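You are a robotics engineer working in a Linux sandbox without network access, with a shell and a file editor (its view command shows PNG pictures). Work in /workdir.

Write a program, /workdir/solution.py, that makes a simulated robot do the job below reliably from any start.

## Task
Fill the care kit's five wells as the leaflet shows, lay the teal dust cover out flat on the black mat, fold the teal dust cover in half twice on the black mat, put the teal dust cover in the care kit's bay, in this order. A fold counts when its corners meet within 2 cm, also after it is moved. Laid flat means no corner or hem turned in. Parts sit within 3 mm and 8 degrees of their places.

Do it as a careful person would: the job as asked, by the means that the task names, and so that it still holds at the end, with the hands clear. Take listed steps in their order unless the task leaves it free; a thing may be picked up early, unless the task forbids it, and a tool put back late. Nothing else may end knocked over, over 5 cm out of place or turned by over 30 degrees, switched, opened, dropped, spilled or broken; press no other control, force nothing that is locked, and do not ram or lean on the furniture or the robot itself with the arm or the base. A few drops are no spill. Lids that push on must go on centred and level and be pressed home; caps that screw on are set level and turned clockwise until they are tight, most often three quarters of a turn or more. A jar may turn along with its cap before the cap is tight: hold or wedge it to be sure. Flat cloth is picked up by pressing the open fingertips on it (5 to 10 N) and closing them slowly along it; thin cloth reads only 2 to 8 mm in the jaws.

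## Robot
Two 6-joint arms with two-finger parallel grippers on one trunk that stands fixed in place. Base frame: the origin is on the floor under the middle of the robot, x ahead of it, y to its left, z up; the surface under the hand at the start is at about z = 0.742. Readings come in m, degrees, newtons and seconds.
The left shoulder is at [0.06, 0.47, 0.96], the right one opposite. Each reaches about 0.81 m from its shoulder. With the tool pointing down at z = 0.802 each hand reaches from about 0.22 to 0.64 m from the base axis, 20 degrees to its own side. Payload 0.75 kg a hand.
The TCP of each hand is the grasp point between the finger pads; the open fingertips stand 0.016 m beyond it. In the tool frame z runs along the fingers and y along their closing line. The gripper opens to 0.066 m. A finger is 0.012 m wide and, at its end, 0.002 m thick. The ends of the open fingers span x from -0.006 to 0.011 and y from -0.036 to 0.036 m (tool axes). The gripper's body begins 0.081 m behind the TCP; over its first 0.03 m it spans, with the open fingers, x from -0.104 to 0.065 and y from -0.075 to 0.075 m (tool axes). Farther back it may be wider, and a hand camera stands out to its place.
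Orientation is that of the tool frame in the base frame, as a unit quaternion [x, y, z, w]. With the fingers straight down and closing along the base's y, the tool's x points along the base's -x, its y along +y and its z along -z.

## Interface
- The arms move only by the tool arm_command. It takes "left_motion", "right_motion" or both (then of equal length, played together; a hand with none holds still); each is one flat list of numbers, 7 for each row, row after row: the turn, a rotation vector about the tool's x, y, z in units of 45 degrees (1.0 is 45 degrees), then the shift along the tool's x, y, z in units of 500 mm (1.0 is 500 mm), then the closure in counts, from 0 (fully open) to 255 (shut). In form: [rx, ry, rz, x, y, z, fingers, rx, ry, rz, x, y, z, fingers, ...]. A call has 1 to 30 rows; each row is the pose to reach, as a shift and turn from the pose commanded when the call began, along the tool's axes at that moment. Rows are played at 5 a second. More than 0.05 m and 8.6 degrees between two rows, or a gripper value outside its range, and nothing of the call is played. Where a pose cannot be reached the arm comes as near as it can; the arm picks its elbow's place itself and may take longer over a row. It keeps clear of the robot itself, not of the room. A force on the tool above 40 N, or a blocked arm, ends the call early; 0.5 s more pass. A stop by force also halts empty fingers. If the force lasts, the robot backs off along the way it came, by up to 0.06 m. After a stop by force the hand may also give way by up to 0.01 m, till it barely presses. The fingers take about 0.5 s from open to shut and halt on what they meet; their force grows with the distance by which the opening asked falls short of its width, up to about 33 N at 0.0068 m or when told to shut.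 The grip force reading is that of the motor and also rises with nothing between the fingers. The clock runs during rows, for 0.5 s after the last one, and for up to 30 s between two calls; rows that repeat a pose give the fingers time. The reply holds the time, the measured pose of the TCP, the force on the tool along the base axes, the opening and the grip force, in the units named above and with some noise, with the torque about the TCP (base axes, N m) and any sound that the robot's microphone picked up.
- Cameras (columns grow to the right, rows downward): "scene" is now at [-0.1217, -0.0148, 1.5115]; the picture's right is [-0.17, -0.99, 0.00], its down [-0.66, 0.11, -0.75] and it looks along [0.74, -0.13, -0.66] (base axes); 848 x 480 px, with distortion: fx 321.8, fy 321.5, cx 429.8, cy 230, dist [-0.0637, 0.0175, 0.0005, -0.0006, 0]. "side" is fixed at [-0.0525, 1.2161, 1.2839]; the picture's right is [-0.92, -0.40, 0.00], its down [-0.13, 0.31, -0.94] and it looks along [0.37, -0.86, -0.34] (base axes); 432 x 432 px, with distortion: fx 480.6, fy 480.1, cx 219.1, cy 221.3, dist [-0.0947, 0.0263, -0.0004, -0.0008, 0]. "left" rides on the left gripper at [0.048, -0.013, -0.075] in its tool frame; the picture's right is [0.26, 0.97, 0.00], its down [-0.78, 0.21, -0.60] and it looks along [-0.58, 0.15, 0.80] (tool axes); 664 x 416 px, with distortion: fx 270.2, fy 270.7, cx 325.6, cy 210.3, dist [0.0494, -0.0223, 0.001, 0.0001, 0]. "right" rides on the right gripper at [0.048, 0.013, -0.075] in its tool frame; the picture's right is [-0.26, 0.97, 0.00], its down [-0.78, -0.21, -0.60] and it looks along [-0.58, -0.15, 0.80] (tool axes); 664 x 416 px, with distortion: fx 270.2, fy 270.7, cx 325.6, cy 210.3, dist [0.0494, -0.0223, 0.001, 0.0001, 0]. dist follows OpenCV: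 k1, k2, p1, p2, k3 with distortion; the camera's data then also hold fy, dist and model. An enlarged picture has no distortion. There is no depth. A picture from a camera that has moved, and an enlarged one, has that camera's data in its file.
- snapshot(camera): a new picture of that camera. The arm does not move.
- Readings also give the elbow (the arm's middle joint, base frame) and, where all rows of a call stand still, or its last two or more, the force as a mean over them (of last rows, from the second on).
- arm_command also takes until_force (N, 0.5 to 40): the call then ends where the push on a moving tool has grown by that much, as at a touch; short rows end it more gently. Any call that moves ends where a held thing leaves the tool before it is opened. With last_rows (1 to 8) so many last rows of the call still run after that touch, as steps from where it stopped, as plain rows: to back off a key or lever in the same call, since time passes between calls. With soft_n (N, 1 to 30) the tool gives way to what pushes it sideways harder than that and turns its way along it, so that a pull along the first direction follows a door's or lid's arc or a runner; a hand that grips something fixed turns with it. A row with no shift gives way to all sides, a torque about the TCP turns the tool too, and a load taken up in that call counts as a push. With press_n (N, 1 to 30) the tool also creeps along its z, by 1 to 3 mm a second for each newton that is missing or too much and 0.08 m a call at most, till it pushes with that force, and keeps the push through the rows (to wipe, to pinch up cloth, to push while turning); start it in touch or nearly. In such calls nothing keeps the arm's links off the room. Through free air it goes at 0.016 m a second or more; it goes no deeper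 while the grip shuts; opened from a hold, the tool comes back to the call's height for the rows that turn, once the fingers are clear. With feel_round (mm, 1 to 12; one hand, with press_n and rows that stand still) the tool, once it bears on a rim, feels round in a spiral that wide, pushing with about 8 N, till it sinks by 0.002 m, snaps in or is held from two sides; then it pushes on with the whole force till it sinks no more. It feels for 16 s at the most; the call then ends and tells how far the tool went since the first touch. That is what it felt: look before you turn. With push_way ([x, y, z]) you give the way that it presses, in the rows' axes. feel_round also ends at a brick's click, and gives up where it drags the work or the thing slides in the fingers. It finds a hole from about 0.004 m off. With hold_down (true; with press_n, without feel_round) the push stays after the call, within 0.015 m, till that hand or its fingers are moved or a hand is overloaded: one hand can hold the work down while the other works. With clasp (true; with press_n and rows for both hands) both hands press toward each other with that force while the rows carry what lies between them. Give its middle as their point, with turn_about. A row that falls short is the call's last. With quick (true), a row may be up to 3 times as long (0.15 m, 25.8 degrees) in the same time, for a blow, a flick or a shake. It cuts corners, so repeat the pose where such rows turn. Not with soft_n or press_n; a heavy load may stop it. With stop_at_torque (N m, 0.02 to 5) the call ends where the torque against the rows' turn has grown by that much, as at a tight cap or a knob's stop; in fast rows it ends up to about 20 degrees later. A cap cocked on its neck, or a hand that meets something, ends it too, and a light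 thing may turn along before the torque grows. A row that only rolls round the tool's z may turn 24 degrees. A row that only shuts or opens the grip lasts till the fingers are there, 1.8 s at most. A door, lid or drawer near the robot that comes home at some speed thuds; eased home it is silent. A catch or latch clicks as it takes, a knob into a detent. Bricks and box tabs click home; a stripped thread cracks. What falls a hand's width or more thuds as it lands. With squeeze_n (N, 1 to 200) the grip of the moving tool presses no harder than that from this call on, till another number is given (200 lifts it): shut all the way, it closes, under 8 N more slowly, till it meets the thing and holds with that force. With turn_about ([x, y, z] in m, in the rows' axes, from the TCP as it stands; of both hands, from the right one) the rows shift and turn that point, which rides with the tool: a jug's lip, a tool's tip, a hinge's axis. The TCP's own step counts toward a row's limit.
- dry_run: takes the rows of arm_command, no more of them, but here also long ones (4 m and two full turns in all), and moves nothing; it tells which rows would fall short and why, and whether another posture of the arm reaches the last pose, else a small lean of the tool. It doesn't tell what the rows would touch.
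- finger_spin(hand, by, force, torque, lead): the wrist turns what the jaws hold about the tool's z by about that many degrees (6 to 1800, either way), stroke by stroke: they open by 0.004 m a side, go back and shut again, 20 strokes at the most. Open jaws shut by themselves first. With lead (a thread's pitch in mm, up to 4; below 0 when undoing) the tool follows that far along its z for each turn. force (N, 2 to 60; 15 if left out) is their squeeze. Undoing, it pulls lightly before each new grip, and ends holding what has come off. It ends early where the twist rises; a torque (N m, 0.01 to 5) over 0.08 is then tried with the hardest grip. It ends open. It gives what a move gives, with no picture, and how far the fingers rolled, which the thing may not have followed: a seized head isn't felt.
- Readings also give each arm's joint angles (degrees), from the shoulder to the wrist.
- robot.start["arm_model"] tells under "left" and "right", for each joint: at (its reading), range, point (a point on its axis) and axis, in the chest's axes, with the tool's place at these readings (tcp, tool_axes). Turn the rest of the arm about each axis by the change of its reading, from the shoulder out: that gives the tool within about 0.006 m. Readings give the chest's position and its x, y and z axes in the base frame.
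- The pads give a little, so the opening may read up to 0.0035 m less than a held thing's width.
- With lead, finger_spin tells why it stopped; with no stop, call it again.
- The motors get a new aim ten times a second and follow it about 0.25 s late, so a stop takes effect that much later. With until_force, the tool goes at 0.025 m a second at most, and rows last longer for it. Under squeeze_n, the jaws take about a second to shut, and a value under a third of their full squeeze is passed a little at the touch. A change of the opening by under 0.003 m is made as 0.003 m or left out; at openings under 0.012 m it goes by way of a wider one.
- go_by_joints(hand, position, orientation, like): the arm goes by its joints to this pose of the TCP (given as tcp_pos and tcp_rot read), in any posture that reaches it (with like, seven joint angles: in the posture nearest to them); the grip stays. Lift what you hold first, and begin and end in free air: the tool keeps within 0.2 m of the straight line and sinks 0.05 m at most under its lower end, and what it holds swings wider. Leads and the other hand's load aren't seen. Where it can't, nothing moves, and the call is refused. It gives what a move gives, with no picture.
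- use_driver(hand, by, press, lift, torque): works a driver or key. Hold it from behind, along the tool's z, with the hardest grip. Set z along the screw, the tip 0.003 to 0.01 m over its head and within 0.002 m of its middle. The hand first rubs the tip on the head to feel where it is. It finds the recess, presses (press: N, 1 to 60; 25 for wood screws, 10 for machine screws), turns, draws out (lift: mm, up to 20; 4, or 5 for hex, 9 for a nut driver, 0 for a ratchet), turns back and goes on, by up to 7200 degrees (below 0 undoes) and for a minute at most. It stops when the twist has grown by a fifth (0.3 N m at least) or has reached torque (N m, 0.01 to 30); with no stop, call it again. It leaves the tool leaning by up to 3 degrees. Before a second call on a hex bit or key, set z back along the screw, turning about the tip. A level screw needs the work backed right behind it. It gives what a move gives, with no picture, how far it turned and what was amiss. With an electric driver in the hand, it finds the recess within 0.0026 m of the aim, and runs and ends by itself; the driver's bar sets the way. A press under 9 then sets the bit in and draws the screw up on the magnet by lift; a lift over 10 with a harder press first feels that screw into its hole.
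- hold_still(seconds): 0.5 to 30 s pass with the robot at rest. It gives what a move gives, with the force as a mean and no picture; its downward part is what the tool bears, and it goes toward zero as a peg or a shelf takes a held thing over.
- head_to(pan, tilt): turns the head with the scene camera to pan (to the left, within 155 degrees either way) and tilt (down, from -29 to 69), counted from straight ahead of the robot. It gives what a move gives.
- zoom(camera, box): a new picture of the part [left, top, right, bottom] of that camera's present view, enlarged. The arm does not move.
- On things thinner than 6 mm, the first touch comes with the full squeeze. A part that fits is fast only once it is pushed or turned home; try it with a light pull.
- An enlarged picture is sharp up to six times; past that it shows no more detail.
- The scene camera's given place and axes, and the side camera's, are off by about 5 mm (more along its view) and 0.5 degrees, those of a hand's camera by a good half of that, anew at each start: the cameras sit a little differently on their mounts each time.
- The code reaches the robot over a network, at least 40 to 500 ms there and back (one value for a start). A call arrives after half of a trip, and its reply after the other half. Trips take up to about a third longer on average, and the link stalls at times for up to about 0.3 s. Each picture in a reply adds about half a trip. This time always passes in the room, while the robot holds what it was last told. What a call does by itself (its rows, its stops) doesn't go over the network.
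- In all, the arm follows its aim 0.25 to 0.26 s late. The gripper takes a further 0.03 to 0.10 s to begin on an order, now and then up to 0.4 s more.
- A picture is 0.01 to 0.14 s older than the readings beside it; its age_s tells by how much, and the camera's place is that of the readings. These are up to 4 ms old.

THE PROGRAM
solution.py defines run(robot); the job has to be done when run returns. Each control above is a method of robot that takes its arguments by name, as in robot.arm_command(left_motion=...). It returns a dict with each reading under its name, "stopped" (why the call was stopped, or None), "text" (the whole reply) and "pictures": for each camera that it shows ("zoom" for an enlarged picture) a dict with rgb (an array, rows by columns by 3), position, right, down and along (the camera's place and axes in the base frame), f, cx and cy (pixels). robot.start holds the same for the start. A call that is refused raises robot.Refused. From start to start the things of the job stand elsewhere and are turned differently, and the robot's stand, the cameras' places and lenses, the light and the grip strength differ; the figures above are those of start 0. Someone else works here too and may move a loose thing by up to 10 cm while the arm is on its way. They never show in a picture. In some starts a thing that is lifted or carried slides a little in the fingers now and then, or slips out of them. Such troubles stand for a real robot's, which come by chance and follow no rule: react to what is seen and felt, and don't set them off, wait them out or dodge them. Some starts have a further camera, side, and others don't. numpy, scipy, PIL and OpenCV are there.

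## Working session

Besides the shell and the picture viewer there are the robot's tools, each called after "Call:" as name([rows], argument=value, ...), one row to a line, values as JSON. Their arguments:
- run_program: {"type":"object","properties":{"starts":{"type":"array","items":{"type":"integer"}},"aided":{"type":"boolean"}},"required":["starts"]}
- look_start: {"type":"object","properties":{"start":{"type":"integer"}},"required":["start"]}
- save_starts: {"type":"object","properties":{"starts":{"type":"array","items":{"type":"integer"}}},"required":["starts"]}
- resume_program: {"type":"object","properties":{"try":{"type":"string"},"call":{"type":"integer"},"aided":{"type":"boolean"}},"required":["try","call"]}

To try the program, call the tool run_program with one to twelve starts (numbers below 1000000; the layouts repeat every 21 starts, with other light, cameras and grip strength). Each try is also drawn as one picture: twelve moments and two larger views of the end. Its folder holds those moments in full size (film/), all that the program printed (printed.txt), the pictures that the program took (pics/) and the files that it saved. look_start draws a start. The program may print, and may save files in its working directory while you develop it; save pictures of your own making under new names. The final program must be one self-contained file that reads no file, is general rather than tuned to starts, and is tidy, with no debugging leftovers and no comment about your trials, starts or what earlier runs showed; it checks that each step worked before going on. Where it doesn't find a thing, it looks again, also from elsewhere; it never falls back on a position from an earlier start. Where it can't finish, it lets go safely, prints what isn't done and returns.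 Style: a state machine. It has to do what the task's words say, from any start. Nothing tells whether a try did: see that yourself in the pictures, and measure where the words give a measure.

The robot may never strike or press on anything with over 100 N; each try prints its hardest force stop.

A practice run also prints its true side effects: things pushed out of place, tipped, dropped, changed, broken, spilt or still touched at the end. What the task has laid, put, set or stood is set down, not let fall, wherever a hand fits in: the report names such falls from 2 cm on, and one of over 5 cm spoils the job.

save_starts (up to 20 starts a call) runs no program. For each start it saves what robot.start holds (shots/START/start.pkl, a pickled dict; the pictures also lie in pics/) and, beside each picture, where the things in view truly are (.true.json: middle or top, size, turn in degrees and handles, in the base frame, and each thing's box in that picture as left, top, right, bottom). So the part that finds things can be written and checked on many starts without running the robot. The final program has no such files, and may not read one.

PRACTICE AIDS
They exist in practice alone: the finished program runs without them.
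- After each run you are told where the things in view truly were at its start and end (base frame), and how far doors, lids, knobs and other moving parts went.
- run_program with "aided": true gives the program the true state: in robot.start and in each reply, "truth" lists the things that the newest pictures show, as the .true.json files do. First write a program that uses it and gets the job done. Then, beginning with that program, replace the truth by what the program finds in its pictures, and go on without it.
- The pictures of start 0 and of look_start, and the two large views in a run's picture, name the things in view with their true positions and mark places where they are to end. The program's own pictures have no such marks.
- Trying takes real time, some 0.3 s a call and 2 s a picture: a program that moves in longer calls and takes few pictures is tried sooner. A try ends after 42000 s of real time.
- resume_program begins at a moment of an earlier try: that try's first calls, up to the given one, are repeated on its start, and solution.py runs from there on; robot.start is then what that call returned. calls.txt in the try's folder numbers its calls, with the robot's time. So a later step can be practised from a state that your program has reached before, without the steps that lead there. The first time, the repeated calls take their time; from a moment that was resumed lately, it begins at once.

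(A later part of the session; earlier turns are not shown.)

```bash
cd /workdir/dev; cat p1_base.py p2_arm.py
```

```text
"""Packs a care kit with two arms: five containers into their wells, then the dust cover, spread and folded, into the bay."""
import collections
import copy
import itertools
import math

import cv2
import numpy as np
from scipy import ndimage
from scipy.optimize import least_squares, minimize
from scipy.spatial.transform import Rotation

HANDS = ("left", "right")
SIDE = {"left": 1.0, "right": -1.0}
OTHER = {"left": "right", "right": "left"}
UP = np.array([0.0, 0.0, 1.0])

MAT_Z = 0.742
TABLE_Z = MAT_Z - 0.002
MAT_HALF = np.array([0.2, 0.25])
FULL_OPENING = 0.066
TIP = np.array([0.003, 0.0, 0.016])  # middle of the fingers' ends, in the tool frame
CAMERA_PLACE = np.array([0.048, 0.0, -0.075])


class Trouble(Exception):
    """A step did not work."""


# ---------------------------------------------------------------- geometry

def unit(v):
    v = np.asarray(v, float)
    return v / np.maximum(np.linalg.norm(v, axis=-1, keepdims=True), 1e-12)


def length(v):
    return np.linalg.norm(v, axis=-1)


def rot(vector):
    return cv2.Rodrigues(np.asarray(vector, float))[0]


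def rotvec(matrix):
    return Rotation.from_matrix(matrix).as_rotvec()


def cross(a, b):
    return a[..., [1, 2, 0]] * b[..., [2, 0, 1]] - a[..., [2, 0, 1]] * b[..., [1, 2, 0]]


def at(xy, z):
    """Points of the plane, set at height z."""
    xy = np.asarray(xy, float)[..., :2]
    return np.concatenate([xy, np.broadcast_to(np.asarray(z, float)[..., None], xy.shape[:-1] + (1,))], -1)


def heading(v):
    return math.degrees(math.atan2(v[1], v[0]))


def way(degrees):
    return np.array([math.cos(math.radians(degrees)), math.sin(math.radians(degrees))])


def wrap(degrees, period=360.0):
    return (degrees + period / 2) % period - period / 2


def normal_of(v):
    """The plane vector turned a quarter turn to the left."""
    v = np.asarray(v, float)
    return np.stack([-v[..., 1], v[..., 0]], -1)


def attitude(azimuth, tilt=0.0, bank=0.0):
    """Tool axes: fingers down, swung by tilt toward the azimuth and by bank to its left; jaws close across it."""
    a, t, b = np.radians([azimuth, tilt, bank])
    return rot([0, 0, a]) @ rot([b, 0, 0]) @ rot([0, -t, 0]) @ np.diag([-1.0, 1.0, -1.0])


class Camera:
    """One picture, with its lens and pose."""

    def __init__(self, picture):
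        self.rgb = picture["rgb"]
        self.pos = np.array(picture["position"], float)
        u, _, v = np.linalg.svd(np.array([picture["right"], picture["down"], picture["along"]], float).T)
        self.axes = u @ v
        self.focal = np.array([picture["f"], picture.get("fy", picture["f"])], float)
        self.centre = np.array([picture["cx"], picture["cy"]], float)
        self.lens = np.array(picture.get("dist", np.zeros(5)), float)
        self.size = np.array(self.rgb.shape[1::-1])

    def placed(self, axes, pos):
        other = copy.copy(self)
        other.axes, other.pos = axes, pos
        return other

    def _distort(self, x, y):
        k1, k2, p1, p2, k3 = self.lens
        r2 = np.minimum(x * x + y * y, 3.0)
        gain = 1 + r2 * (k1 + r2 * (k2 + r2 * k3))
        return x * gain + 2 * p1 * x * y + p2 * (r2 + 2 * x * x), y * gain + p1 * (r2 + 2 * y * y) + 2 * p2 * x * y

    def pixel(self, points):
        local = (np.asarray(points, float) - self.pos) @ self.axes
        depth = np.maximum(local[..., 2], 1e-3)
        return np.stack(self._distort(local[..., 0] / depth, local[..., 1] / depth), -1) * self.focal + self.centre

    def local_ray(self, pixels):
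        seen = (np.asarray(pixels, float) - self.centre) / self.focal
        x, y = seen[..., 0], seen[..., 1]
        for _ in range(6):
            dx, dy = self._distort(x, y)
            x, y = x + seen[..., 0] - dx, y + seen[..., 1] - dy
        return unit(np.stack([x, y, np.ones_like(x)], -1))

    def ray(self, pixels):
        return self.local_ray(pixels) @ self.axes.T

    def ground(self, pixels, z):
        ray = self.ray(pixels)
        return self.pos + ray * ((z - self.pos[2]) / ray[..., 2])[..., None]

    def shows(self, points, margin=0.0):
        pixels = self.pixel(points)
        ahead = (np.asarray(points) - self.pos) @ self.axes[:, 2] > 0.02
        return ahead & (pixels >= margin).all(-1) & (pixels <= self.size - 1 - margin).all(-1)

    def light(self):
        """The picture in linear light."""
        return (self.rgb.astype(np.float32) / 255) ** 2.2


def sample(image, pixels, outside=np.nan, order=1):
    return ndimage.map_coordinates(image, [pixels[..., 1], pixels[..., 0]], order=order, cval=outside, output=float)


class Grid:
    """A raster over the table: rows run along x, columns along y."""

    def __init__(self, low, high, cell):
        self.low, self.cell = np.asarray(low, float), cell
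        self.shape = tuple(np.ceil((np.asarray(high) - self.low) / cell).astype(int))
        self.xy = self.place(np.stack(np.indices(self.shape), -1))

    def place(self, index):
        return self.low + np.asarray(index, float) * self.cell

    def index(self, xy):
        return (np.asarray(xy, float)[..., :2] - self.low) / self.cell

    def read(self, image, xy, outside=0.0, order=0):
        return sample(image, np.atleast_2d(self.index(xy))[..., ::-1], outside, order)

    def view(self, camera, z, image=None):
        """The camera's picture (or an image of its size), laid onto the plane at height z."""
        pixels = camera.pixel(at(self.xy, z)).astype(np.float32)
        return cv2.remap(camera.rgb if image is None else image, pixels[..., 0], pixels[..., 1], cv2.INTER_LINEAR)

    def fill(self, polygon):
        mask = np.zeros(self.shape, np.uint8)
        cv2.fillPoly(mask, [np.round(self.index(polygon)[:, ::-1] * 16).astype(np.int32)], 1, shift=4)
        return mask > 0


# ---------------------------------------------------------------- arms

JOINTS = [0, 1, 3, 4, 5, 6]
WRIST_BACK = 0.2  # from the TCP back to the wrist
ELBOW_STRAIGHT = math.radians(11)


class Arm:
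    """Kinematics of one arm, as its motors read it and as it truly stands.

    The fit holds: six joint offsets, a turn and a shift of the arm's foot, a turn and a shift of the
    hand camera on its mount, and the flex of elbow and wrist under the arm's weight.
    """

    FIT_MEAN = np.r_[np.zeros(18), -0.001, -0.002]
    FIT_SPREAD = np.r_[[0.02, 0.01, 0.01, 0.06, 0.02, 0.02], [0.008] * 3, [0.008] * 3, [0.004] * 3, [0.002] * 3,
                       0.0005, 0.001]

    def __init__(self, name, start):
        model, chest = start["arm_model"][name], np.array(start["chest position"], float)
        frame = np.array(start["chest axes"], float).T
        self.name = name
        self.zero = np.radians(np.array(model["at"], float)[JOINTS])
        self.limits = np.radians(np.array(model["range"], float)[JOINTS])
        self.points = np.array(model["point"], float)[JOINTS] @ frame.T + chest
        self.axes = unit(np.array(model["axis"], float)[JOINTS]) @ frame.T
        self.tcp = frame @ model["tcp"] + chest
        self.tool = Rotation.from_matrix(frame @ np.array(model["tool_axes"], float).T).as_matrix()
        self.shoulder = self.points[1]
        self.fit = self.FIT_MEAN.copy()
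        self.grip = 0.0
        self.read(start)
        self.aim, self.adrift = self.q.copy(), True

    def read(self, reply):
        rough = np.radians(np.array(reply[self.name + "_joint angles"], float)[JOINTS])
        self.read_pos = np.array(reply[self.name + "_tcp_pos"], float)
        pos, axes, points, ways = self.chain(rough)
        shift = self.jacobian(pos, points, ways)[:3]
        self.q = rough + shift.T @ np.linalg.solve(shift @ shift.T + 1e-3 * np.eye(3), self.read_pos - pos)
        self.read_axes = self.chain(self.q)[1]
        self.opening = reply[self.name + "_width"]
        self.force = np.array(reply[self.name + "_wrist_force"], float)

    def chain(self, q):
        """Tool pose, joint places and joint axes for the joint angles q."""
        turn, shift = np.eye(3), np.zeros(3)
        points, ways = np.empty((6, 3)), np.empty((6, 3))
        for j in range(6):
            points[j], ways[j] = turn @ self.points[j] + shift, turn @ self.axes[j]
            turn = turn @ rot(self.axes[j] * (q[j] - self.zero[j]))
            shift = points[j] - turn @ self.points[j]
        return turn @ self.tcp + shift, turn @ self.tool, points, ways

    @staticmethod
    def jacobian(pos, points, ways):
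        return np.vstack([cross(ways, pos - points).T, ways.T])

    @staticmethod
    def load(pos, points, ways):
        """Rough torque of the arm's own weight on each joint."""
        middles = np.array([points[1] + points[2], points[2] + points[4], points[4] + pos]) / 2
        carried = np.array([[1, 1, 1], [1, 1, 1], [0, 1, 1], [0, 0, 1], [0, 0, 1], [0, 0, 1]]) * [7.8, 7.8, 8.8]
        lever = carried @ middles - carried.sum(1)[:, None] * points
        return lever[:, 0] * ways[:, 1] - lever[:, 1] * ways[:, 0]

    def true_chain(self, q, fit=None):
        fit = self.fit if fit is None else fit
        pos, _, points, ways = self.chain(q)
        flex = self.load(pos, points, ways) * [0, 0, fit[18], 0, fit[19], 0]
        pos, axes, points, ways = self.chain(q + fit[:6] + flex)
        turn = rot(fit[6:9])
        shift = self.shoulder + fit[9:12] - turn @ self.shoulder
        return turn @ pos + shift, turn @ axes, points @ turn.T + shift, ways @ turn.T

    @property
    def pose(self):
        return self.true_chain(self.q)[:2]

    @property
    def tip(self):
        pos, axes = self.pose
        return pos + axes @ TIP

    def camera_pose(self, q, mount, fit=None):
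        """True pose of the hand camera, whose stated place in the tool frame is mount."""
        fit = self.fit if fit is None else fit
        pos, axes = self.true_chain(q, fit)[:2]
        return axes @ rot(fit[12:15]) @ mount[0], pos + axes @ (mount[1] + fit[15:18])

    def solve(self, pos, axes, q):
        """Joint readings, near q, at which the tool truly has this pose; None where it is out of reach."""
        q = np.array(q, float)
        for _ in range(25):
            now, now_axes, points, ways = self.true_chain(q)
            error = np.r_[pos - now, cv2.Rodrigues(axes @ now_axes.T)[0].ravel()]
            if abs(error).max() < 5e-5:
                free = (q > self.limits[:, 0] + 0.05).all() and (q < self.limits[:, 1] - 0.05).all()
                return q if free and q[2] > ELBOW_STRAIGHT + 0.15 else None
            jac = self.jacobian(now, points, ways)
            step = np.linalg.solve(jac.T @ jac + 1e-6 * np.eye(6), jac.T @ error)
            q += step * min(1.0, 0.4 / abs(step).max())
        return None

    def stretch(self, pos, axes):
        """Distance from the shoulder to the wrist, with a surcharge for a low wrist; beyond 0.59 it is out of reach."""
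        wrist = pos - WRIST_BACK * axes[:, 2] - self.shoulder
        return length(wrist) + 0.27 * max(-wrist[2], 0.0)

    def bearing(self, pos):
        return heading(np.asarray(pos)[:2] - self.shoulder[:2])

    def guess(self, pos, axes):
        """Joint angles near the pose, with the elbow up and the forearm not rolled."""
        side, wrist = SIDE[self.name], pos - WRIST_BACK * axes[:, 2] - self.shoulder
        bearing = heading(wrist)
        half = math.acos(min(length(wrist) / 0.606, 0.99))
        rise = math.atan2(wrist[2], length(wrist[:2]))
        lift, bend = math.pi / 2 - rise - half - ELBOW_STRAIGHT, 2 * half + ELBOW_STRAIGHT
        tilt = math.atan2(axes[:2, 2] @ way(bearing), -axes[2, 2])
        roll = wrap(heading(axes[:2, 1]) - 90 - bearing)
        return np.array([-side * math.radians(bearing), lift, bend, 0.0, math.pi - lift - bend - tilt,
                         side * math.radians(roll)])

    def posture(self, pos, axes):
        """Joint readings for the pose, or None."""
        if not 0.2 < self.stretch(pos, axes) < 0.6:
            return None
        return self.solve(pos, axes, self.guess(pos, axes))

    def play(self, q):
        """How far each joint sags beyond its aim, and how far friction lets it trail."""
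        pos, _, points, ways = self.chain(q)
        load = self.load(pos, points, ways)
        sag = np.array([0, 0.18 * load[1], 0.1 * load[2], 0, 0, 0])
        trail = np.array([0.16, 0.35 + 0.1 * abs(load[1]), 0.45, 0.22, 0.25, 0.25])
        return np.radians(sag), np.radians(trail)


def tip_pose(tip, axes):
    """The tool pose that puts the fingers' ends at tip."""
    return np.asarray(tip, float) - axes @ TIP, axes


def blend(start, goal, share):
    """The pose part of the way between two poses."""
    return start[0] + (goal[0] - start[0]) * share, start[1] @ rot(rotvec(start[1].T @ goal[1]) * share)


def counts(opening):
    return float(np.clip(255 * (1 - opening / FULL_OPENING), 0, 255))


class Rig:
    """The robot's controls, in true coordinates and with the joints' sag and friction made up for."""

    def __init__(self, robot):
        self.robot = robot
        self.arms = {name: Arm(name, robot.start) for name in HANDS}
        self.stopped = None
        self.head_turn, self.head_shift = np.eye(3), np.zeros(3)
        self.head = None

    def __getitem__(self, name):
        return self.arms[name]

    def note(self, reply):
        for arm in self.arms.values():
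            arm.read(reply)
        self.stopped = reply["stopped"]
        return reply

    def wait(self, seconds):
        self.note(self.robot.hold_still(seconds=seconds))

    def jump(self, name, q):
        """Goes to a posture by the joints, in free air; after it the arm's aim is known exactly."""
        arm = self[name]
        aim = q - arm.play(q)[0]
        pos, axes = arm.chain(aim)[:2]
        like = np.insert(np.degrees(aim), 2, 0.0)
        self.note(self.robot.go_by_joints(hand=name, position=pos.tolist(), like=like.tolist(),
                                          orientation=Rotation.from_matrix(axes).as_quat().tolist()))
        arm.aim, arm.adrift = aim, False

    def arrive(self, postures):
        """Checks, in free air, that the hands have come to the ends of these tracks, and sets them right if not."""
        for name, track in postures.items():
            arm, limit = self[name], self[name].play(track[-1])[1] + 0.028
            if (abs(arm.q - track[-1]) > limit).any():
                hook("astray", self, name, track[-1])
                self.jump(name, track[-1])
                if (abs(arm.q - track[-1]) > 1.5 * limit).any():
                    raise Trouble(f"the {name} hand is held up on its way")

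    def send(self, tracks, **options):
        """Plays rows of joint aims and a grip, one list for each hand. False if the robot stopped early."""
        rows = {name: [np.r_[self[name].aim, self[name].grip]] for name in tracks}
        for k in range(len(next(iter(tracks.values())))):
            parts = 1
            for name, track in tracks.items():
                before, after = self[name].chain(rows[name][-1]), self[name].chain(track[k])
                turn = math.degrees(length(rotvec(before[1].T @ after[1])))
                parts = max(parts, math.ceil(length(after[0] - before[0]) / 0.048), math.ceil(turn / 8.3))
            for name, track in tracks.items():
                rows[name] += list(np.linspace(rows[name][-1], track[k], parts + 1)[1:])
        total = len(next(iter(rows.values()))) - 1
        size = math.ceil(total / math.ceil(total / 30))
        for first in range(1, total + 1, size):
            motions = {}
            for name, track in rows.items():
                arm = self[name]
                origin, frame = arm.chain(arm.aim)[:2]
                motions[name + "_motion"] = flat = []
                for row in track[first:first + size]:
                    pos, axes = arm.chain(row)[:2]
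                    flat += np.r_[np.degrees(rotvec(frame.T @ axes)) / 45, (pos - origin) @ frame / 0.5, row[6]].tolist()
            self.note(self.robot.arm_command(**motions, **options))
            for name, track in rows.items():
                arm, last = self[name], track[first:first + size][-1]
                arm.aim, arm.grip = last[:6], last[6]
                if self.stopped:
                    arm.aim, arm.adrift = arm.q - arm.play(arm.q)[0], True
            if self.stopped:
                return False
        return True

    def trace(self, paths, speed, spin, begin=None):
        """Joint readings, row by row, that take each hand along its path of poses; the hands keep in step."""
        postures = {name: [begin[name] if begin else self[name].q] for name in paths}
        now = {name: self[name].true_chain(postures[name][0])[:2] for name in paths}
        legs = len(next(iter(paths.values())))
        spans = []
        for leg in range(legs):
            span = 1e-6
            for name, path in paths.items():
                start, goal = path[leg - 1] if leg else now[name], path[leg]
                span = max(span, length(goal[0] - start[0]) / speed,
                           math.degrees(length(rotvec(start[1].T @ goal[1]))) / spin)
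            spans.append(span)
        times = np.r_[0, np.cumsum(spans)]
        for moment in np.linspace(0, times[-1], max(1, math.ceil(times[-1] / 0.2)) + 1)[1:]:
            leg = min(int(np.searchsorted(times, moment)) - 1, legs - 1)
            for name, path in paths.items():
                pose = blend(path[leg - 1] if leg else now[name], path[leg], (moment - times[leg]) / spans[leg])
                q = self[name].solve(*pose, postures[name][-1])
                if q is None:
                    raise Trouble(f"the {name} hand cannot reach {np.round(pose[0], 3)}")
                postures[name].append(q)
        return postures

    def aims(self, name, postures, opening=None):
        """Rows that lead each joint by as much as it will trail."""
        arm, rows = self[name], []
        grips = np.linspace(arm.grip, arm.grip if opening is None else counts(opening), len(postures))[1:]
        for before, q, closure in zip(postures, postures[1:], grips):
            sag, trail = arm.play(q)
            rows.append(np.r_[q - sag + trail * np.clip((q - before) / 0.0008, -1, 1), closure])
        return rows

    def move(self, paths, speed=0.18, spin=36.0, opening=None, **options):
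        """Takes hands along straight legs through the given true poses. False if the robot stopped early."""
        return self.follow(self.trace(paths, speed, spin), opening, **options)

    def follow(self, postures, opening=None, **options):
        openings = opening if isinstance(opening, dict) else dict.fromkeys(postures, opening)
        return self.send({name: self.aims(name, track, openings[name]) for name, track in postures.items()}, **options)

    def creep(self, name, goal, rows=1):
        """Rows to a near goal that lead each joint by as much as it trails now, if it goes on the same way."""
        arm = self[name]
        q = arm.solve(*goal, arm.q)
        if q is None:
            raise Trouble(f"the {name} hand cannot reach {np.round(goal[0], 3)}")
        sag, trail = arm.play(arm.q)
        error = q - arm.q
        lead = (arm.aim + sag - arm.q) * np.sign(error)
        lead = np.where(lead > 0.5 * trail, np.minimum(lead, 2 * trail), 0.85 * trail) * np.sign(error)
        return [np.r_[np.where(abs(error) > 0.0006, step - arm.play(step)[0] + lead, arm.aim), arm.grip]
                for step in np.linspace(arm.q, q, rows + 1)[1:]]

    def settle(self, goals, within=0.0008, tries=4):
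        """Works off what is left between the hands and their goals, in free air."""
        for _ in range(tries):
            tracks = {name: self.creep(name, (pos, axes)) for name, (pos, axes) in goals.items()
                      if length(self[name].pose[0] - pos) > within or length(rotvec(self[name].pose[1].T @ axes)) > 0.012}
            if not tracks or not self.send(tracks):
                return

    def jaws(self, names, opening, rows=1, **options):
        """Changes the opening over so many rows while the arms hold their aims."""
        tracks = {name: [np.r_[self[name].aim, closure]
                         for closure in np.linspace(self[name].grip, counts(opening), rows + 1)[1:]] for name in names}
        return self.send(tracks, **options)

    def turn_head(self, pan, tilt):
        self.note(self.robot.head_to(pan=pan, tilt=tilt))
        self.wait(0.5)

    def _true_camera(self, name, picture):
        camera = Camera(picture)
        if name == "scene":
            return camera.placed(camera.axes @ self.head_turn, camera.pos + camera.axes @ self.head_shift)
        arm = self[name]
        camera.mount = arm.read_axes.T @ camera.axes, (camera.pos - arm.read_pos) @ arm.read_axes
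        camera.q, camera.opening = arm.q, arm.opening
        camera.axes, camera.pos = arm.camera_pose(arm.q, camera.mount)
        return camera

    def look(self, name):
        camera = self._true_camera(name, self.robot.snapshot(camera=name)["pictures"][name])
        if name == "scene":
            self.head = camera
        return camera

    def enlarge(self, points, margin=6):
        """An enlarged picture from the head camera that holds all these points."""
        pixels = self.head.pixel(points)
        low = np.clip(pixels.min(0) - margin, 0, self.head.size - 21)
        high = np.clip(pixels.max(0) + margin, low + 20, self.head.size - 1)
        reply = self.robot.zoom(camera="scene", box=[int(v) for v in (*low, *high)])
        return self._true_camera("scene", reply["pictures"]["zoom"])
```

```bash
cd /workdir/dev; cat p4_plan.py p6_cloth.py p7_pinch.py
```

```text
# ---------------------------------------------------------------- keeping clear of things

def box_points(low, high, step=0.025):
    """Points on the faces of a box."""
    axes = [np.linspace(a, b, max(2, round((b - a) / step) + 1)) for a, b in zip(low, high)]
    points = np.stack(np.meshgrid(*axes), -1).reshape(-1, 3)
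    return points[(np.isclose(points, low) | np.isclose(points, high)).any(1)]


HAND_BOXES = np.array([[[-0.104, -0.075, -0.13], [0.065, 0.075, -0.081]],  # gripper body
                       [[0.034, -0.028, -0.09], [0.063, 0.028, -0.06]],  # hand camera
                       [[-0.04, -0.04, -0.24], [0.04, 0.04, -0.13]]])  # wrist
BODY_POINTS = np.vstack([box_points(*box) for box in HAND_BOXES])


def finger_points(opening):
    depth = np.array([0.0, 0.008, 0.018, 0.03, 0.045, 0.06, 0.08])
    return np.vstack([np.c_[TIP[0] + sx * (0.006 + 0.2 * depth),
                            sy * (opening / 2 + outer * (0.003 + 0.4 * depth)), TIP[2] - depth]
                      for sx in (-1, 0, 1) for sy in (-1, 1) for outer in (0, 1)])


class Block:
    """Something that stands on the table: a rounded rectangle in plan, up to a height."""

    def __init__(self, centre, top, radius=0.0, half=(0.0, 0.0), turn=0.0):
        self.centre, self.top, self.radius, self.half = np.array(centre[:2], float), top, radius, np.array(half, float)
        self.axes = np.array([way(turn), way(turn + 90)])

    def aside(self, xy):
        """Distance in plan."""
        return length(np.maximum(abs((xy[..., :2] - self.centre) @ self.axes.T) - self.half, 0)) - self.radius

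    def gap(self, points):
        aside, above = self.aside(points), points[..., 2] - self.top
        return np.hypot(np.maximum(aside, 0), np.maximum(above, 0)) + np.minimum(np.maximum(aside, above), 0)


class Heap(Block):
    """Crumpled cloth, within its silhouette."""

    def __init__(self, outline):
        super().__init__(outline.centre, MAT_Z + 0.075)
        self.outline = outline

    def aside(self, xy):
        return np.maximum(-self.outline.inside(xy), length(xy[..., :2] - self.centre) - 0.25)


def least_gap(blocks, points):
    return min((float(block.gap(points).min()) for block in blocks), default=1.0)


def hand_gap(pose, opening, blocks):
    """The least distance from the hand to the blocks, and from all of it but the fingers to the mat."""
    body = pose[0] + BODY_POINTS @ pose[1].T
    fingers = pose[0] + finger_points(opening) @ pose[1].T
    return min(body[:, 2].min() - MAT_Z, least_gap(blocks, np.vstack([body, fingers])))


def forearm_gap(arm, q, blocks):
    points = arm.true_chain(q)[2]
    line = np.linspace(points[2], points[4], 8)
    return min(line[:, 2].min() - MAT_Z, least_gap(blocks, line)) - 0.045


def between_hands(first, second, opening=0.03):
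    """The least distance between two hands."""
    if length(first[0] - second[0]) > 0.55:
        return 0.1
    gaps = []
    for one, two in ((first, second), (second, first)):
        local = (one[0] + np.vstack([BODY_POINTS, finger_points(opening)]) @ one[1].T - two[0]) @ two[1]
        for low, high in HAND_BOXES:
            gaps.append(length(np.maximum(np.maximum(low - local, local - high), 0)).min())
    return min(min(gaps), length(first[0] - second[0]) - opening - 0.02)


def leaned(arm, tip, axes, stretch=0.575):
    """The pose with the fingers' ends at tip, its axes swung away from the shoulder just enough to reach there."""
    pivot = at(-normal_of(way(arm.bearing(tip))), 0.0)
    poses = [tip_pose(tip, rot(pivot * math.radians(swing)) @ axes) for swing in range(0, 112, 2)]
    stretches = np.array([arm.stretch(*pose) for pose in poses])
    return poses[int(np.argmax(stretches <= max(stretch, stretches.min())))]


def lifted(arm, pose, z):
    """The pose, raised to at least this height of the fingers' ends."""
    tip = pose[0] + pose[1] @ TIP
    return leaned(arm, at(tip, z), pose[1], max(0.585, arm.stretch(*pose))) if tip[2] < z else pose


def route(rig, goals, blocks, floors, load=None):
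    """Postures that take hands up, across at the lowest clear one of these heights, and down to their goal poses.

    load holds the points, in the tool's frame, of what a hand carries.
    """
    best = None
    for floor in floors:
        try:
            rise = rig.trace({name: [lifted(rig[name], rig[name].pose, floor)] for name in goals}, 0.2, 38)
            above = {name: rig[name].posture(*lifted(rig[name], goal, floor)) for name, goal in goals.items()}
            if any(q is None for q in above.values()):
                continue
            descent = rig.trace({name: [goal] for name, goal in goals.items()}, 0.18, 38, above)
        except Trouble:
            continue
        rows = 1 + int(max(np.max(abs(above[name] - rise[name][-1]) / np.radians([4.5, 5, 7, 8, 8, 8])) for name in goals))
        across = {name: np.linspace(rise[name][-1], above[name], rows + 1) for name in goals}
        gap = 1.0
        for k in range(rows + 1):
            poses = {name: rig[name].true_chain(across[name][k] if name in goals else rig[name].q)[:2] for name in HANDS}
            gap = min([gap, between_hands(*poses.values())] + [hand_gap(poses[name], 0.05, blocks) for name in goals])
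            for name in goals if load is not None else ():
                points = poses[name][0] + load @ poses[name][1].T
                gap = min(gap, least_gap(blocks, points), points[:, 2].min() - MAT_Z)
        if best is None or gap > best[0]:
            best = gap, {name: rise[name][:-1] + list(across[name]) + descent[name][1:] for name in goals}
        if gap > 0.018:
            break
    if best is None or best[0] < 0.005:
        raise Trouble("there is no clear way for the hand")
    return best[1]


def travel(rig, goals, blocks, opening=None, floor=0.9):
    """Takes empty hands up, across and down to their goal poses."""
    for name in goals:
        arm = rig[name]
        if arm.adrift:
            rig.move({name: [lifted(arm, arm.pose, floor)]})
            rig.jump(name, arm.q)
    postures = route(rig, goals, blocks, (floor, floor + 0.07, floor + 0.15))
    if not rig.follow(postures, opening):
        raise Trouble(f"the hand was stopped on its way: {rig.stopped}")
    rig.arrive(postures)


# ---------------------------------------------------------------- seeing the cloth

CLOTH = np.array([0.30, 0.44])  # along x and y, once it is laid out
CLOTH_Z = MAT_Z + 0.0012

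Tip = collections.namedtuple("Tip", "point inward angle clutter")


def teal(camera):
    """Mask of the cloth's colour."""
    red, green, blue = cv2.split(cv2.GaussianBlur(camera.rgb.astype(np.float32), (0, 0), 0.8))
    cyan = np.minimum(green, blue)
    return (cyan - red > 0.24 * cyan + 4) & (abs(green - blue) < 0.55 * (np.maximum(green, blue) - red))


def dark_lines(camera, mask):
    """The thin shadows that hems and folds throw on the cloth below them, from 0 to 1."""
    value = cv2.GaussianBlur(np.log(camera.rgb[..., 1:].astype(np.float32).mean(2) + 3), (0, 0), 1.0)
    xx, yy, xy = (cv2.Sobel(value, -1, dx, dy, ksize=3) / 4 for dx, dy in ((2, 0), (0, 2), (1, 1)))
    ridge = (xx + yy) / 2 + np.hypot((xx - yy) / 2, xy)
    within = cv2.erode(mask.astype(np.uint8), np.ones((5, 5), np.uint8)) > 0
    grain = max(float(np.median(ridge[within])), 0.002) if within.any() else 1.0
    return cv2.dilate(np.clip(ridge / (3 * grain) - 1, 0, 1) * within, np.ones((3, 3), np.uint8))


class Outline:
    """The cloth's silhouette and the lines within it, laid onto the mat's plane."""

    def __init__(self, camera, contour, z):
        self.cut_off = bool(((contour < 2) | (contour > camera.size - 3)).any())
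        points = camera.ground(ndimage.gaussian_filter1d(contour, 1.0, axis=0, mode="wrap"), z)[:, :2]
        if cv2.contourArea(points.astype(np.float32), True) < 0:
            points = points[::-1]
        closed = np.vstack([points, points[:1]])
        run = np.r_[0, np.cumsum(length(np.diff(closed, axis=0)))]
        marks = np.arange(0, run[-1], 0.001)
        self.points = np.c_[np.interp(marks, run, closed[:, 0]), np.interp(marks, run, closed[:, 1])]
        self.area = cv2.contourArea(points.astype(np.float32))
        self.grid = Grid(points.min(0) - 0.06, points.max(0) + 0.06, 0.001)
        self.mask = self.grid.fill(points)
        self.centre = self.grid.xy[self.mask].mean(0)
        self.depth = self.grid.cell * (ndimage.distance_transform_edt(self.mask) - ndimage.distance_transform_edt(~self.mask))
        seen = cv2.fillPoly(np.zeros(camera.rgb.shape[:2], np.uint8), [contour.astype(np.int32)], 1)
        self.lines = self.grid.view(camera, z, dark_lines(camera, seen))
        self.tips = self.find_tips()

    def inside(self, xy):
        """How far inside the silhouette these points lie; below zero outside."""
        return self.grid.read(self.depth, xy, -0.06, 1)

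    def find_tips(self):
        """The places where the silhouette comes to a point."""
        def opening_angle(reach):
            ahead, behind = (np.roll(self.points, k, 0) - self.points for k in (-reach, reach))
            angle = np.arctan2((normal_of(ahead) * behind).sum(1), (ahead * behind).sum(1)) % (2 * np.pi)
            return np.degrees(angle), unit(unit(ahead) + unit(behind))

        wide, inward = opening_angle(25)
        angle = 0.6 * wide + 0.4 * opening_angle(8)[0]
        tips = []
        for i in np.flatnonzero((angle == ndimage.minimum_filter1d(angle, 51, mode="wrap")) & (angle < 150)):
            near = self.mask & (length(self.grid.xy - self.points[i]) < 0.035)
            tips.append(Tip(self.points[i], inward[i], angle[i], float(self.lines[near].mean()) if near.any() else 1.0))
        return tips

    def hem_between(self, start, end):
        """The likeliest hem from one point to another: the share of it that shows, and its length."""
        along, offsets = np.linspace(start, end, int(length(end - start) / 0.004)), np.arange(-0.06, 0.0601, 0.002)
        step = length(along[1] - along[0])
        places = along[:, None] + offsets[:, None] * normal_of(unit(end - start))
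        shows = np.maximum(self.grid.read(self.lines, places, 0.0, 1), abs(self.inside(places)) < 0.003)
        moves = np.arange(-2, 3)
        detour = 2 * (np.hypot(1, moves * 0.002 / step) - 1)
        cost, origins = abs(offsets) * 1000, []
        for row in shows[1:]:
            options = np.array([np.roll(np.r_[cost, [1e3] * 2], move)[:-2] for move in moves]) + detour[:, None]
            origins.append(moves[options.argmin(0)])
            cost = options.min(0) + 1 - row
        path = [int(np.argmin(cost + abs(offsets) * 1000))]
        for origin in reversed(origins):
            path.append(path[-1] - origin[path[-1]])
        path = np.array(path[::-1])
        rise = np.diff(ndimage.gaussian_filter1d(offsets[path], 2, mode="nearest"))
        return float(shows[np.arange(len(path)), path].mean()), float(np.hypot(step, rise).sum())

    def long_hems(self):
        """Pairs of tips that look like the ends of a long hem, as (doubt, left tip, right tip), best first."""
        found = []
        for one, two in itertools.combinations([tip for tip in self.tips if tip.angle < 135], 2):
            if CLOTH[1] - 0.09 < length(one.point - two.point) < CLOTH[1] + 0.025:
                share, span = self.hem_between(one.point, two.point)
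                ends = sum(2 * tip.clutter + max(0.0, tip.angle - 100) / 100 for tip in (one, two))
                far_side = (one.point[0] + two.point[0]) / 2 > self.centre[0] + 0.02
                doubt = 4 * (1 - share) + 20 * max(0.0, abs(span - CLOTH[1] + 0.005) - 0.01) + ends + 0.3 * far_side
                found.append((doubt, *sorted((one, two), key=lambda tip: -tip.point[1])))
        return sorted(found, key=lambda hem: hem[0])

    def box(self):
        """Corners of the tightest rectangle: near left, far left, far right, near right."""
        corners = cv2.boxPoints(cv2.minAreaRect(self.points.astype(np.float32))).astype(float)
        return corners[[np.argmax(corners @ way(direction)) for direction in (135, 45, -45, -135)]]

    def corners(self):
        """The silhouette's outermost points toward the corners of its box."""
        box = self.box()
        outward = unit(box - np.roll(box, 1, 0)) + unit(box - np.roll(box, -1, 0))
        return self.points[np.argmax(self.points @ outward.T, 0)]

    def tip_at(self, point):
        near = self.grid.xy[self.mask & (length(self.grid.xy - point) < 0.035)]
        return Tip(point, unit(near.mean(0) - point), 360 * len(near) * self.grid.cell ** 2 / (math.pi * 0.035 ** 2), 0.0)

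    def bite(self, spot, jaw_way, widest):
        """Middle and opening of jaws that close through the spot: astride the cloth, or else across its nearer edge."""
        steps, direction = np.arange(-0.06, 0.0601, 0.001), way(jaw_way)
        lines = spot + steps[:, None, None] * direction + np.array([[-0.006], [0.0], [0.006]]) * normal_of(direction)
        free = (self.inside(lines) < 0).all(1)
        low, high = max(steps[free & (steps < 0)], default=-0.06), min(steps[free & (steps > 0)], default=0.06)
        if high - low < 0.052:
            return spot + direction * (low + high) / 2, min(high - low + 0.018, 0.064)
        edge, sign = (low, 1) if -low < high else (high, -1)
        return spot + direction * (edge + sign * (widest / 2 - 0.007)), widest


def find_cloth(camera, z=CLOTH_Z):
    mask = cv2.morphologyEx(teal(camera).astype(np.uint8), cv2.MORPH_OPEN, np.ones((2, 2), np.uint8))
    mask = cv2.morphologyEx(mask, cv2.MORPH_CLOSE, np.ones((3, 3), np.uint8))
    contours = [c[:, 0].astype(float) for c in cv2.findContours(mask, cv2.RETR_EXTERNAL, cv2.CHAIN_APPROX_NONE)[0]
                if len(c) > 20]
    contours = [c for c in contours if (camera.ray(c)[:, 2] < -0.2).all() and camera.ground(c, z)[:, 0].min() < 0.8]
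    if not contours:
        return None
    outline = Outline(camera, max(contours, key=lambda c: cv2.contourArea(c.astype(np.float32))), z)
    return outline if outline.area > 0.003 else None

# ---------------------------------------------------------------- handling the cloth

STIFFNESS = np.array([340.0, 340.0, 340.0, 100.0, 100.0, 100.0])  # N m a radian, for each joint
PRESS = 7.0
LAYER = 0.002


class Slip(Trouble):
    """What a hand held has left it."""


class Pinch:
    """Where and how a hand pinches cloth.

    layers counts the cloth under the finger on the tool's -y and +y side; still is the side (-1 or 1) whose
    finger stays put while the other sweeps, or 0 if both move.
    """

    def __init__(self, point, azimuth, tilt, opening, layers, still=0, cost=0.0):
        self.point, self.azimuth, self.tilt, self.opening = np.array(point[:2], float), azimuth, tilt, opening
        self.layers, self.still, self.cost = layers, still, cost
        self.base = MAT_Z

    def pose(self, rise=0.0, opening=None):
        """The tool's pose once the jaws have closed to this opening."""
        opening = max(self.opening if opening is None else opening, 2 * LAYER * max(*self.layers, 1))
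        low, high = (max(LAYER * count - 0.001, 0.0006) for count in self.layers)
        bank = float(np.clip((high - low) / opening, -0.12, 0.12))
        centre = self.point + self.still * way(self.azimuth + 90) * (self.opening - opening) / 2
        level = (low + high) / 2 + self.still * (high - low - bank * opening) / 2
        level += 0.005 * abs(math.sin(math.radians(self.tilt)))
        return tip_pose(at(centre, self.base + level + rise), attitude(self.azimuth, self.tilt, math.degrees(bank)))


def azimuth_of(axes):
    return heading(axes[:, 1]) - 90


def upright(arm, tip, azimuth):
    """The pose with the fingers' ends at tip, as upright as the reach and as near the azimuth as the wrist allows."""
    bearing = arm.bearing(tip)
    return leaned(arm, np.asarray(tip, float), attitude(bearing + np.clip(wrap(azimuth - bearing), -120, 120)))


def pinch_options(arm, point, jaw_way, opening, layers, still, blocks, cost=0.0):
    """The ways, best first, in which the arm can pinch with jaws that close along jaw_way."""
    options = []
    for flip in (1, -1):
        azimuth = jaw_way - 90 * flip
        swing = wrap(azimuth - arm.bearing(point))
        for tilt in (-40, -34, -28, -20, -10, 0, 10, 20, 28, 34, 40) if abs(swing) < 145 else ():
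            plan = Pinch(point, azimuth, tilt, opening, layers[::flip], still * flip)
            stretch = [arm.stretch(*plan.pose(0.0, width)) for width in (opening, 0.0)]
            plan.cost = cost + (tilt / 25) ** 2 + (swing / 80) ** 2 + max(0, max(stretch) - 0.57) * 80
            if min(stretch) > 0.24 and max(stretch) < 0.588:
                options.append(plan)
    for plan in sorted(options, key=lambda plan: plan.cost):
        if hand_gap(plan.pose(), opening, blocks) > 0.005:
            q = arm.posture(*plan.pose())
            if q is not None and abs(q[5]) < 2.6 and q[4] > 0.3 and forearm_gap(arm, q, blocks) > 0.01:
                yield plan


def plan_pinch(arm, outline, spot, jaw_way, blocks, weight=1.0):
    """The best way for this arm to pinch the cloth at the spot, with jaws closing about along jaw_way; or None."""
    plans = []
    for off in sorted(range(-60, 61, 10), key=abs):
        cost = weight * (off / 20) ** 2
        if all(cost < plan.cost for plan in plans):
            point, opening = outline.bite(spot, jaw_way + off, 0.056)
            layers = (outline.inside(point + np.outer([-1, 1], way(jaw_way + off)) * opening / 2) > 0).astype(int)
            plans += itertools.islice(pinch_options(arm, point, jaw_way + off, opening, layers, layers[1] - layers[0],
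                                                    blocks, cost), 1)
    return min(plans, key=lambda plan: plan.cost, default=None)


def plan_tip_pinch(arm, outline, tip, blocks):
    """A pinch astride a pointed tip, or across the edge of a blunt one."""
    pointed = tip.angle < 118
    spot = tip.point + tip.inward * (0.022 if tip.angle < 85 else 0.016)
    return plan_pinch(arm, outline, spot, heading(tip.inward) + 90 * pointed, blocks, weight=1.0 if pointed else 0.3)


def holds(arm):
    return arm.grip > 250 and arm.opening > 0.0003


def pressed(rig, postures, openings, forces):
    """Rows that follow the postures while the jaws change and the fingertips press down with these forces."""
    tracks = {}
    for name, track in postures.items():
        tracks[name] = rig.aims(name, track, openings.get(name))
        for row, q, force in zip(tracks[name], track[1:], np.linspace(*forces, len(track))[1:]):
            pos, _, points, ways = rig[name].chain(q)
            row[:6] -= force * Arm.jacobian(pos, points, ways)[2] / STIFFNESS
    return tracks


def touch_down(rig, poses, force):
    """Lowers the fingertips to these poses and presses; returns the postures at which they touch."""
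    descent = rig.trace({name: [pose] for name, pose in poses.items()}, 0.035, 36)
    tracks = pressed(rig, descent, {}, (0.0, 0.0))
    for name, track in tracks.items():
        pos, _, points, ways = rig[name].chain(descent[name][-1])
        track.append(track[-1] - np.r_[force * Arm.jacobian(pos, points, ways)[2] / STIFFNESS, 0])
    rig.send(tracks)
    return {name: track[-1] for name, track in descent.items()}


def pinch(rig, plans, blocks):
    """Presses the open fingertips down, closes them slowly and lifts a little; returns the hands that hold cloth."""
    travel(rig, {name: plan.pose(0.035) for name, plan in plans.items()}, blocks,
           {name: plan.opening for name, plan in plans.items()})
    hook("hover", rig, plans)
    postures = {name: [q] for name, q in touch_down(rig, {name: plan.pose() for name, plan in plans.items()}, PRESS).items()}
    hook("down", rig, plans)
    for share in np.linspace(1, 0, 17)[1:]:
        for name, plan in plans.items():
            q = rig[name].solve(*plan.pose(0.0, share * plan.opening), postures[name][-1])
            postures[name].append(postures[name][-1] if q is None else q)
    tracks = pressed(rig, postures, dict.fromkeys(plans, 0.0), (PRESS, 0.7 * PRESS))
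    while tracks and not rig.send(tracks):
        done = max(int(min(np.interp(-rig[name].opening, [-plan.opening, 0], [0, 16]) for name, plan in plans.items())),
                   20 - len(next(iter(tracks.values()))))
        tracks = {name: track[done - 16:] for name, track in tracks.items()} if done < 16 else None
    hook("shut", rig, plans)
    rig.jaws(plans, 0.0)
    for _ in range(3):
        if rig.move({name: [plan.pose(0.035, 0.0)] for name, plan in plans.items()}, speed=0.05, opening=0.0):
            break
    hook("lift", rig, plans)
    return [name for name in plans if holds(rig[name])]


def carry_along(rig, postures):
    """Moves hands that hold something, and goes on after a stop as long as they still hold it."""
    for _ in range(4):
        arrived = rig.follow(postures)
        if not all(holds(rig[name]) for name in postures):
            raise Slip("the load slipped out of the fingers")
        if arrived:
            return
        done = int(np.argmin(sum(length(np.array(track) - rig[name].q) for name, track in postures.items())))
        postures = {name: [rig[name].q] + track[min(done + 1, len(track) - 1):] for name, track in postures.items()}
    raise Trouble(f"the hand keeps being stopped: {rig.stopped}")


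def carry(rig, paths, speed=0.13):
    carry_along(rig, rig.trace(paths, speed, 36))


def let_go(rig, aways, opening=0.03):
    """Opens the jaws, each toward the given direction while its other finger stays put, and lifts them clear."""
    starts = {}
    for name, away in aways.items():
        axes = rig[name].pose[1]
        shift = axes[:, 1] * float(np.clip(3 * (at(away, 0.0) @ axes[:, 1]), -1, 1)) * opening / 2
        starts[name] = rig[name].tip + at(shift, max(shift[2], 0.0) + 0.001), axes
    rig.move({name: [leaned(rig[name], tip, axes, 0.588)] for name, (tip, axes) in starts.items()}, 0.02, opening=opening)
    rig.move({name: [leaned(rig[name], tip + at(aways[name] * out, up), axes, 0.588) for out, up in ((0.004, 0.025), (0.01, 0.06))]
              for name, (tip, axes) in starts.items()}, speed=0.08, opening=opening)
```

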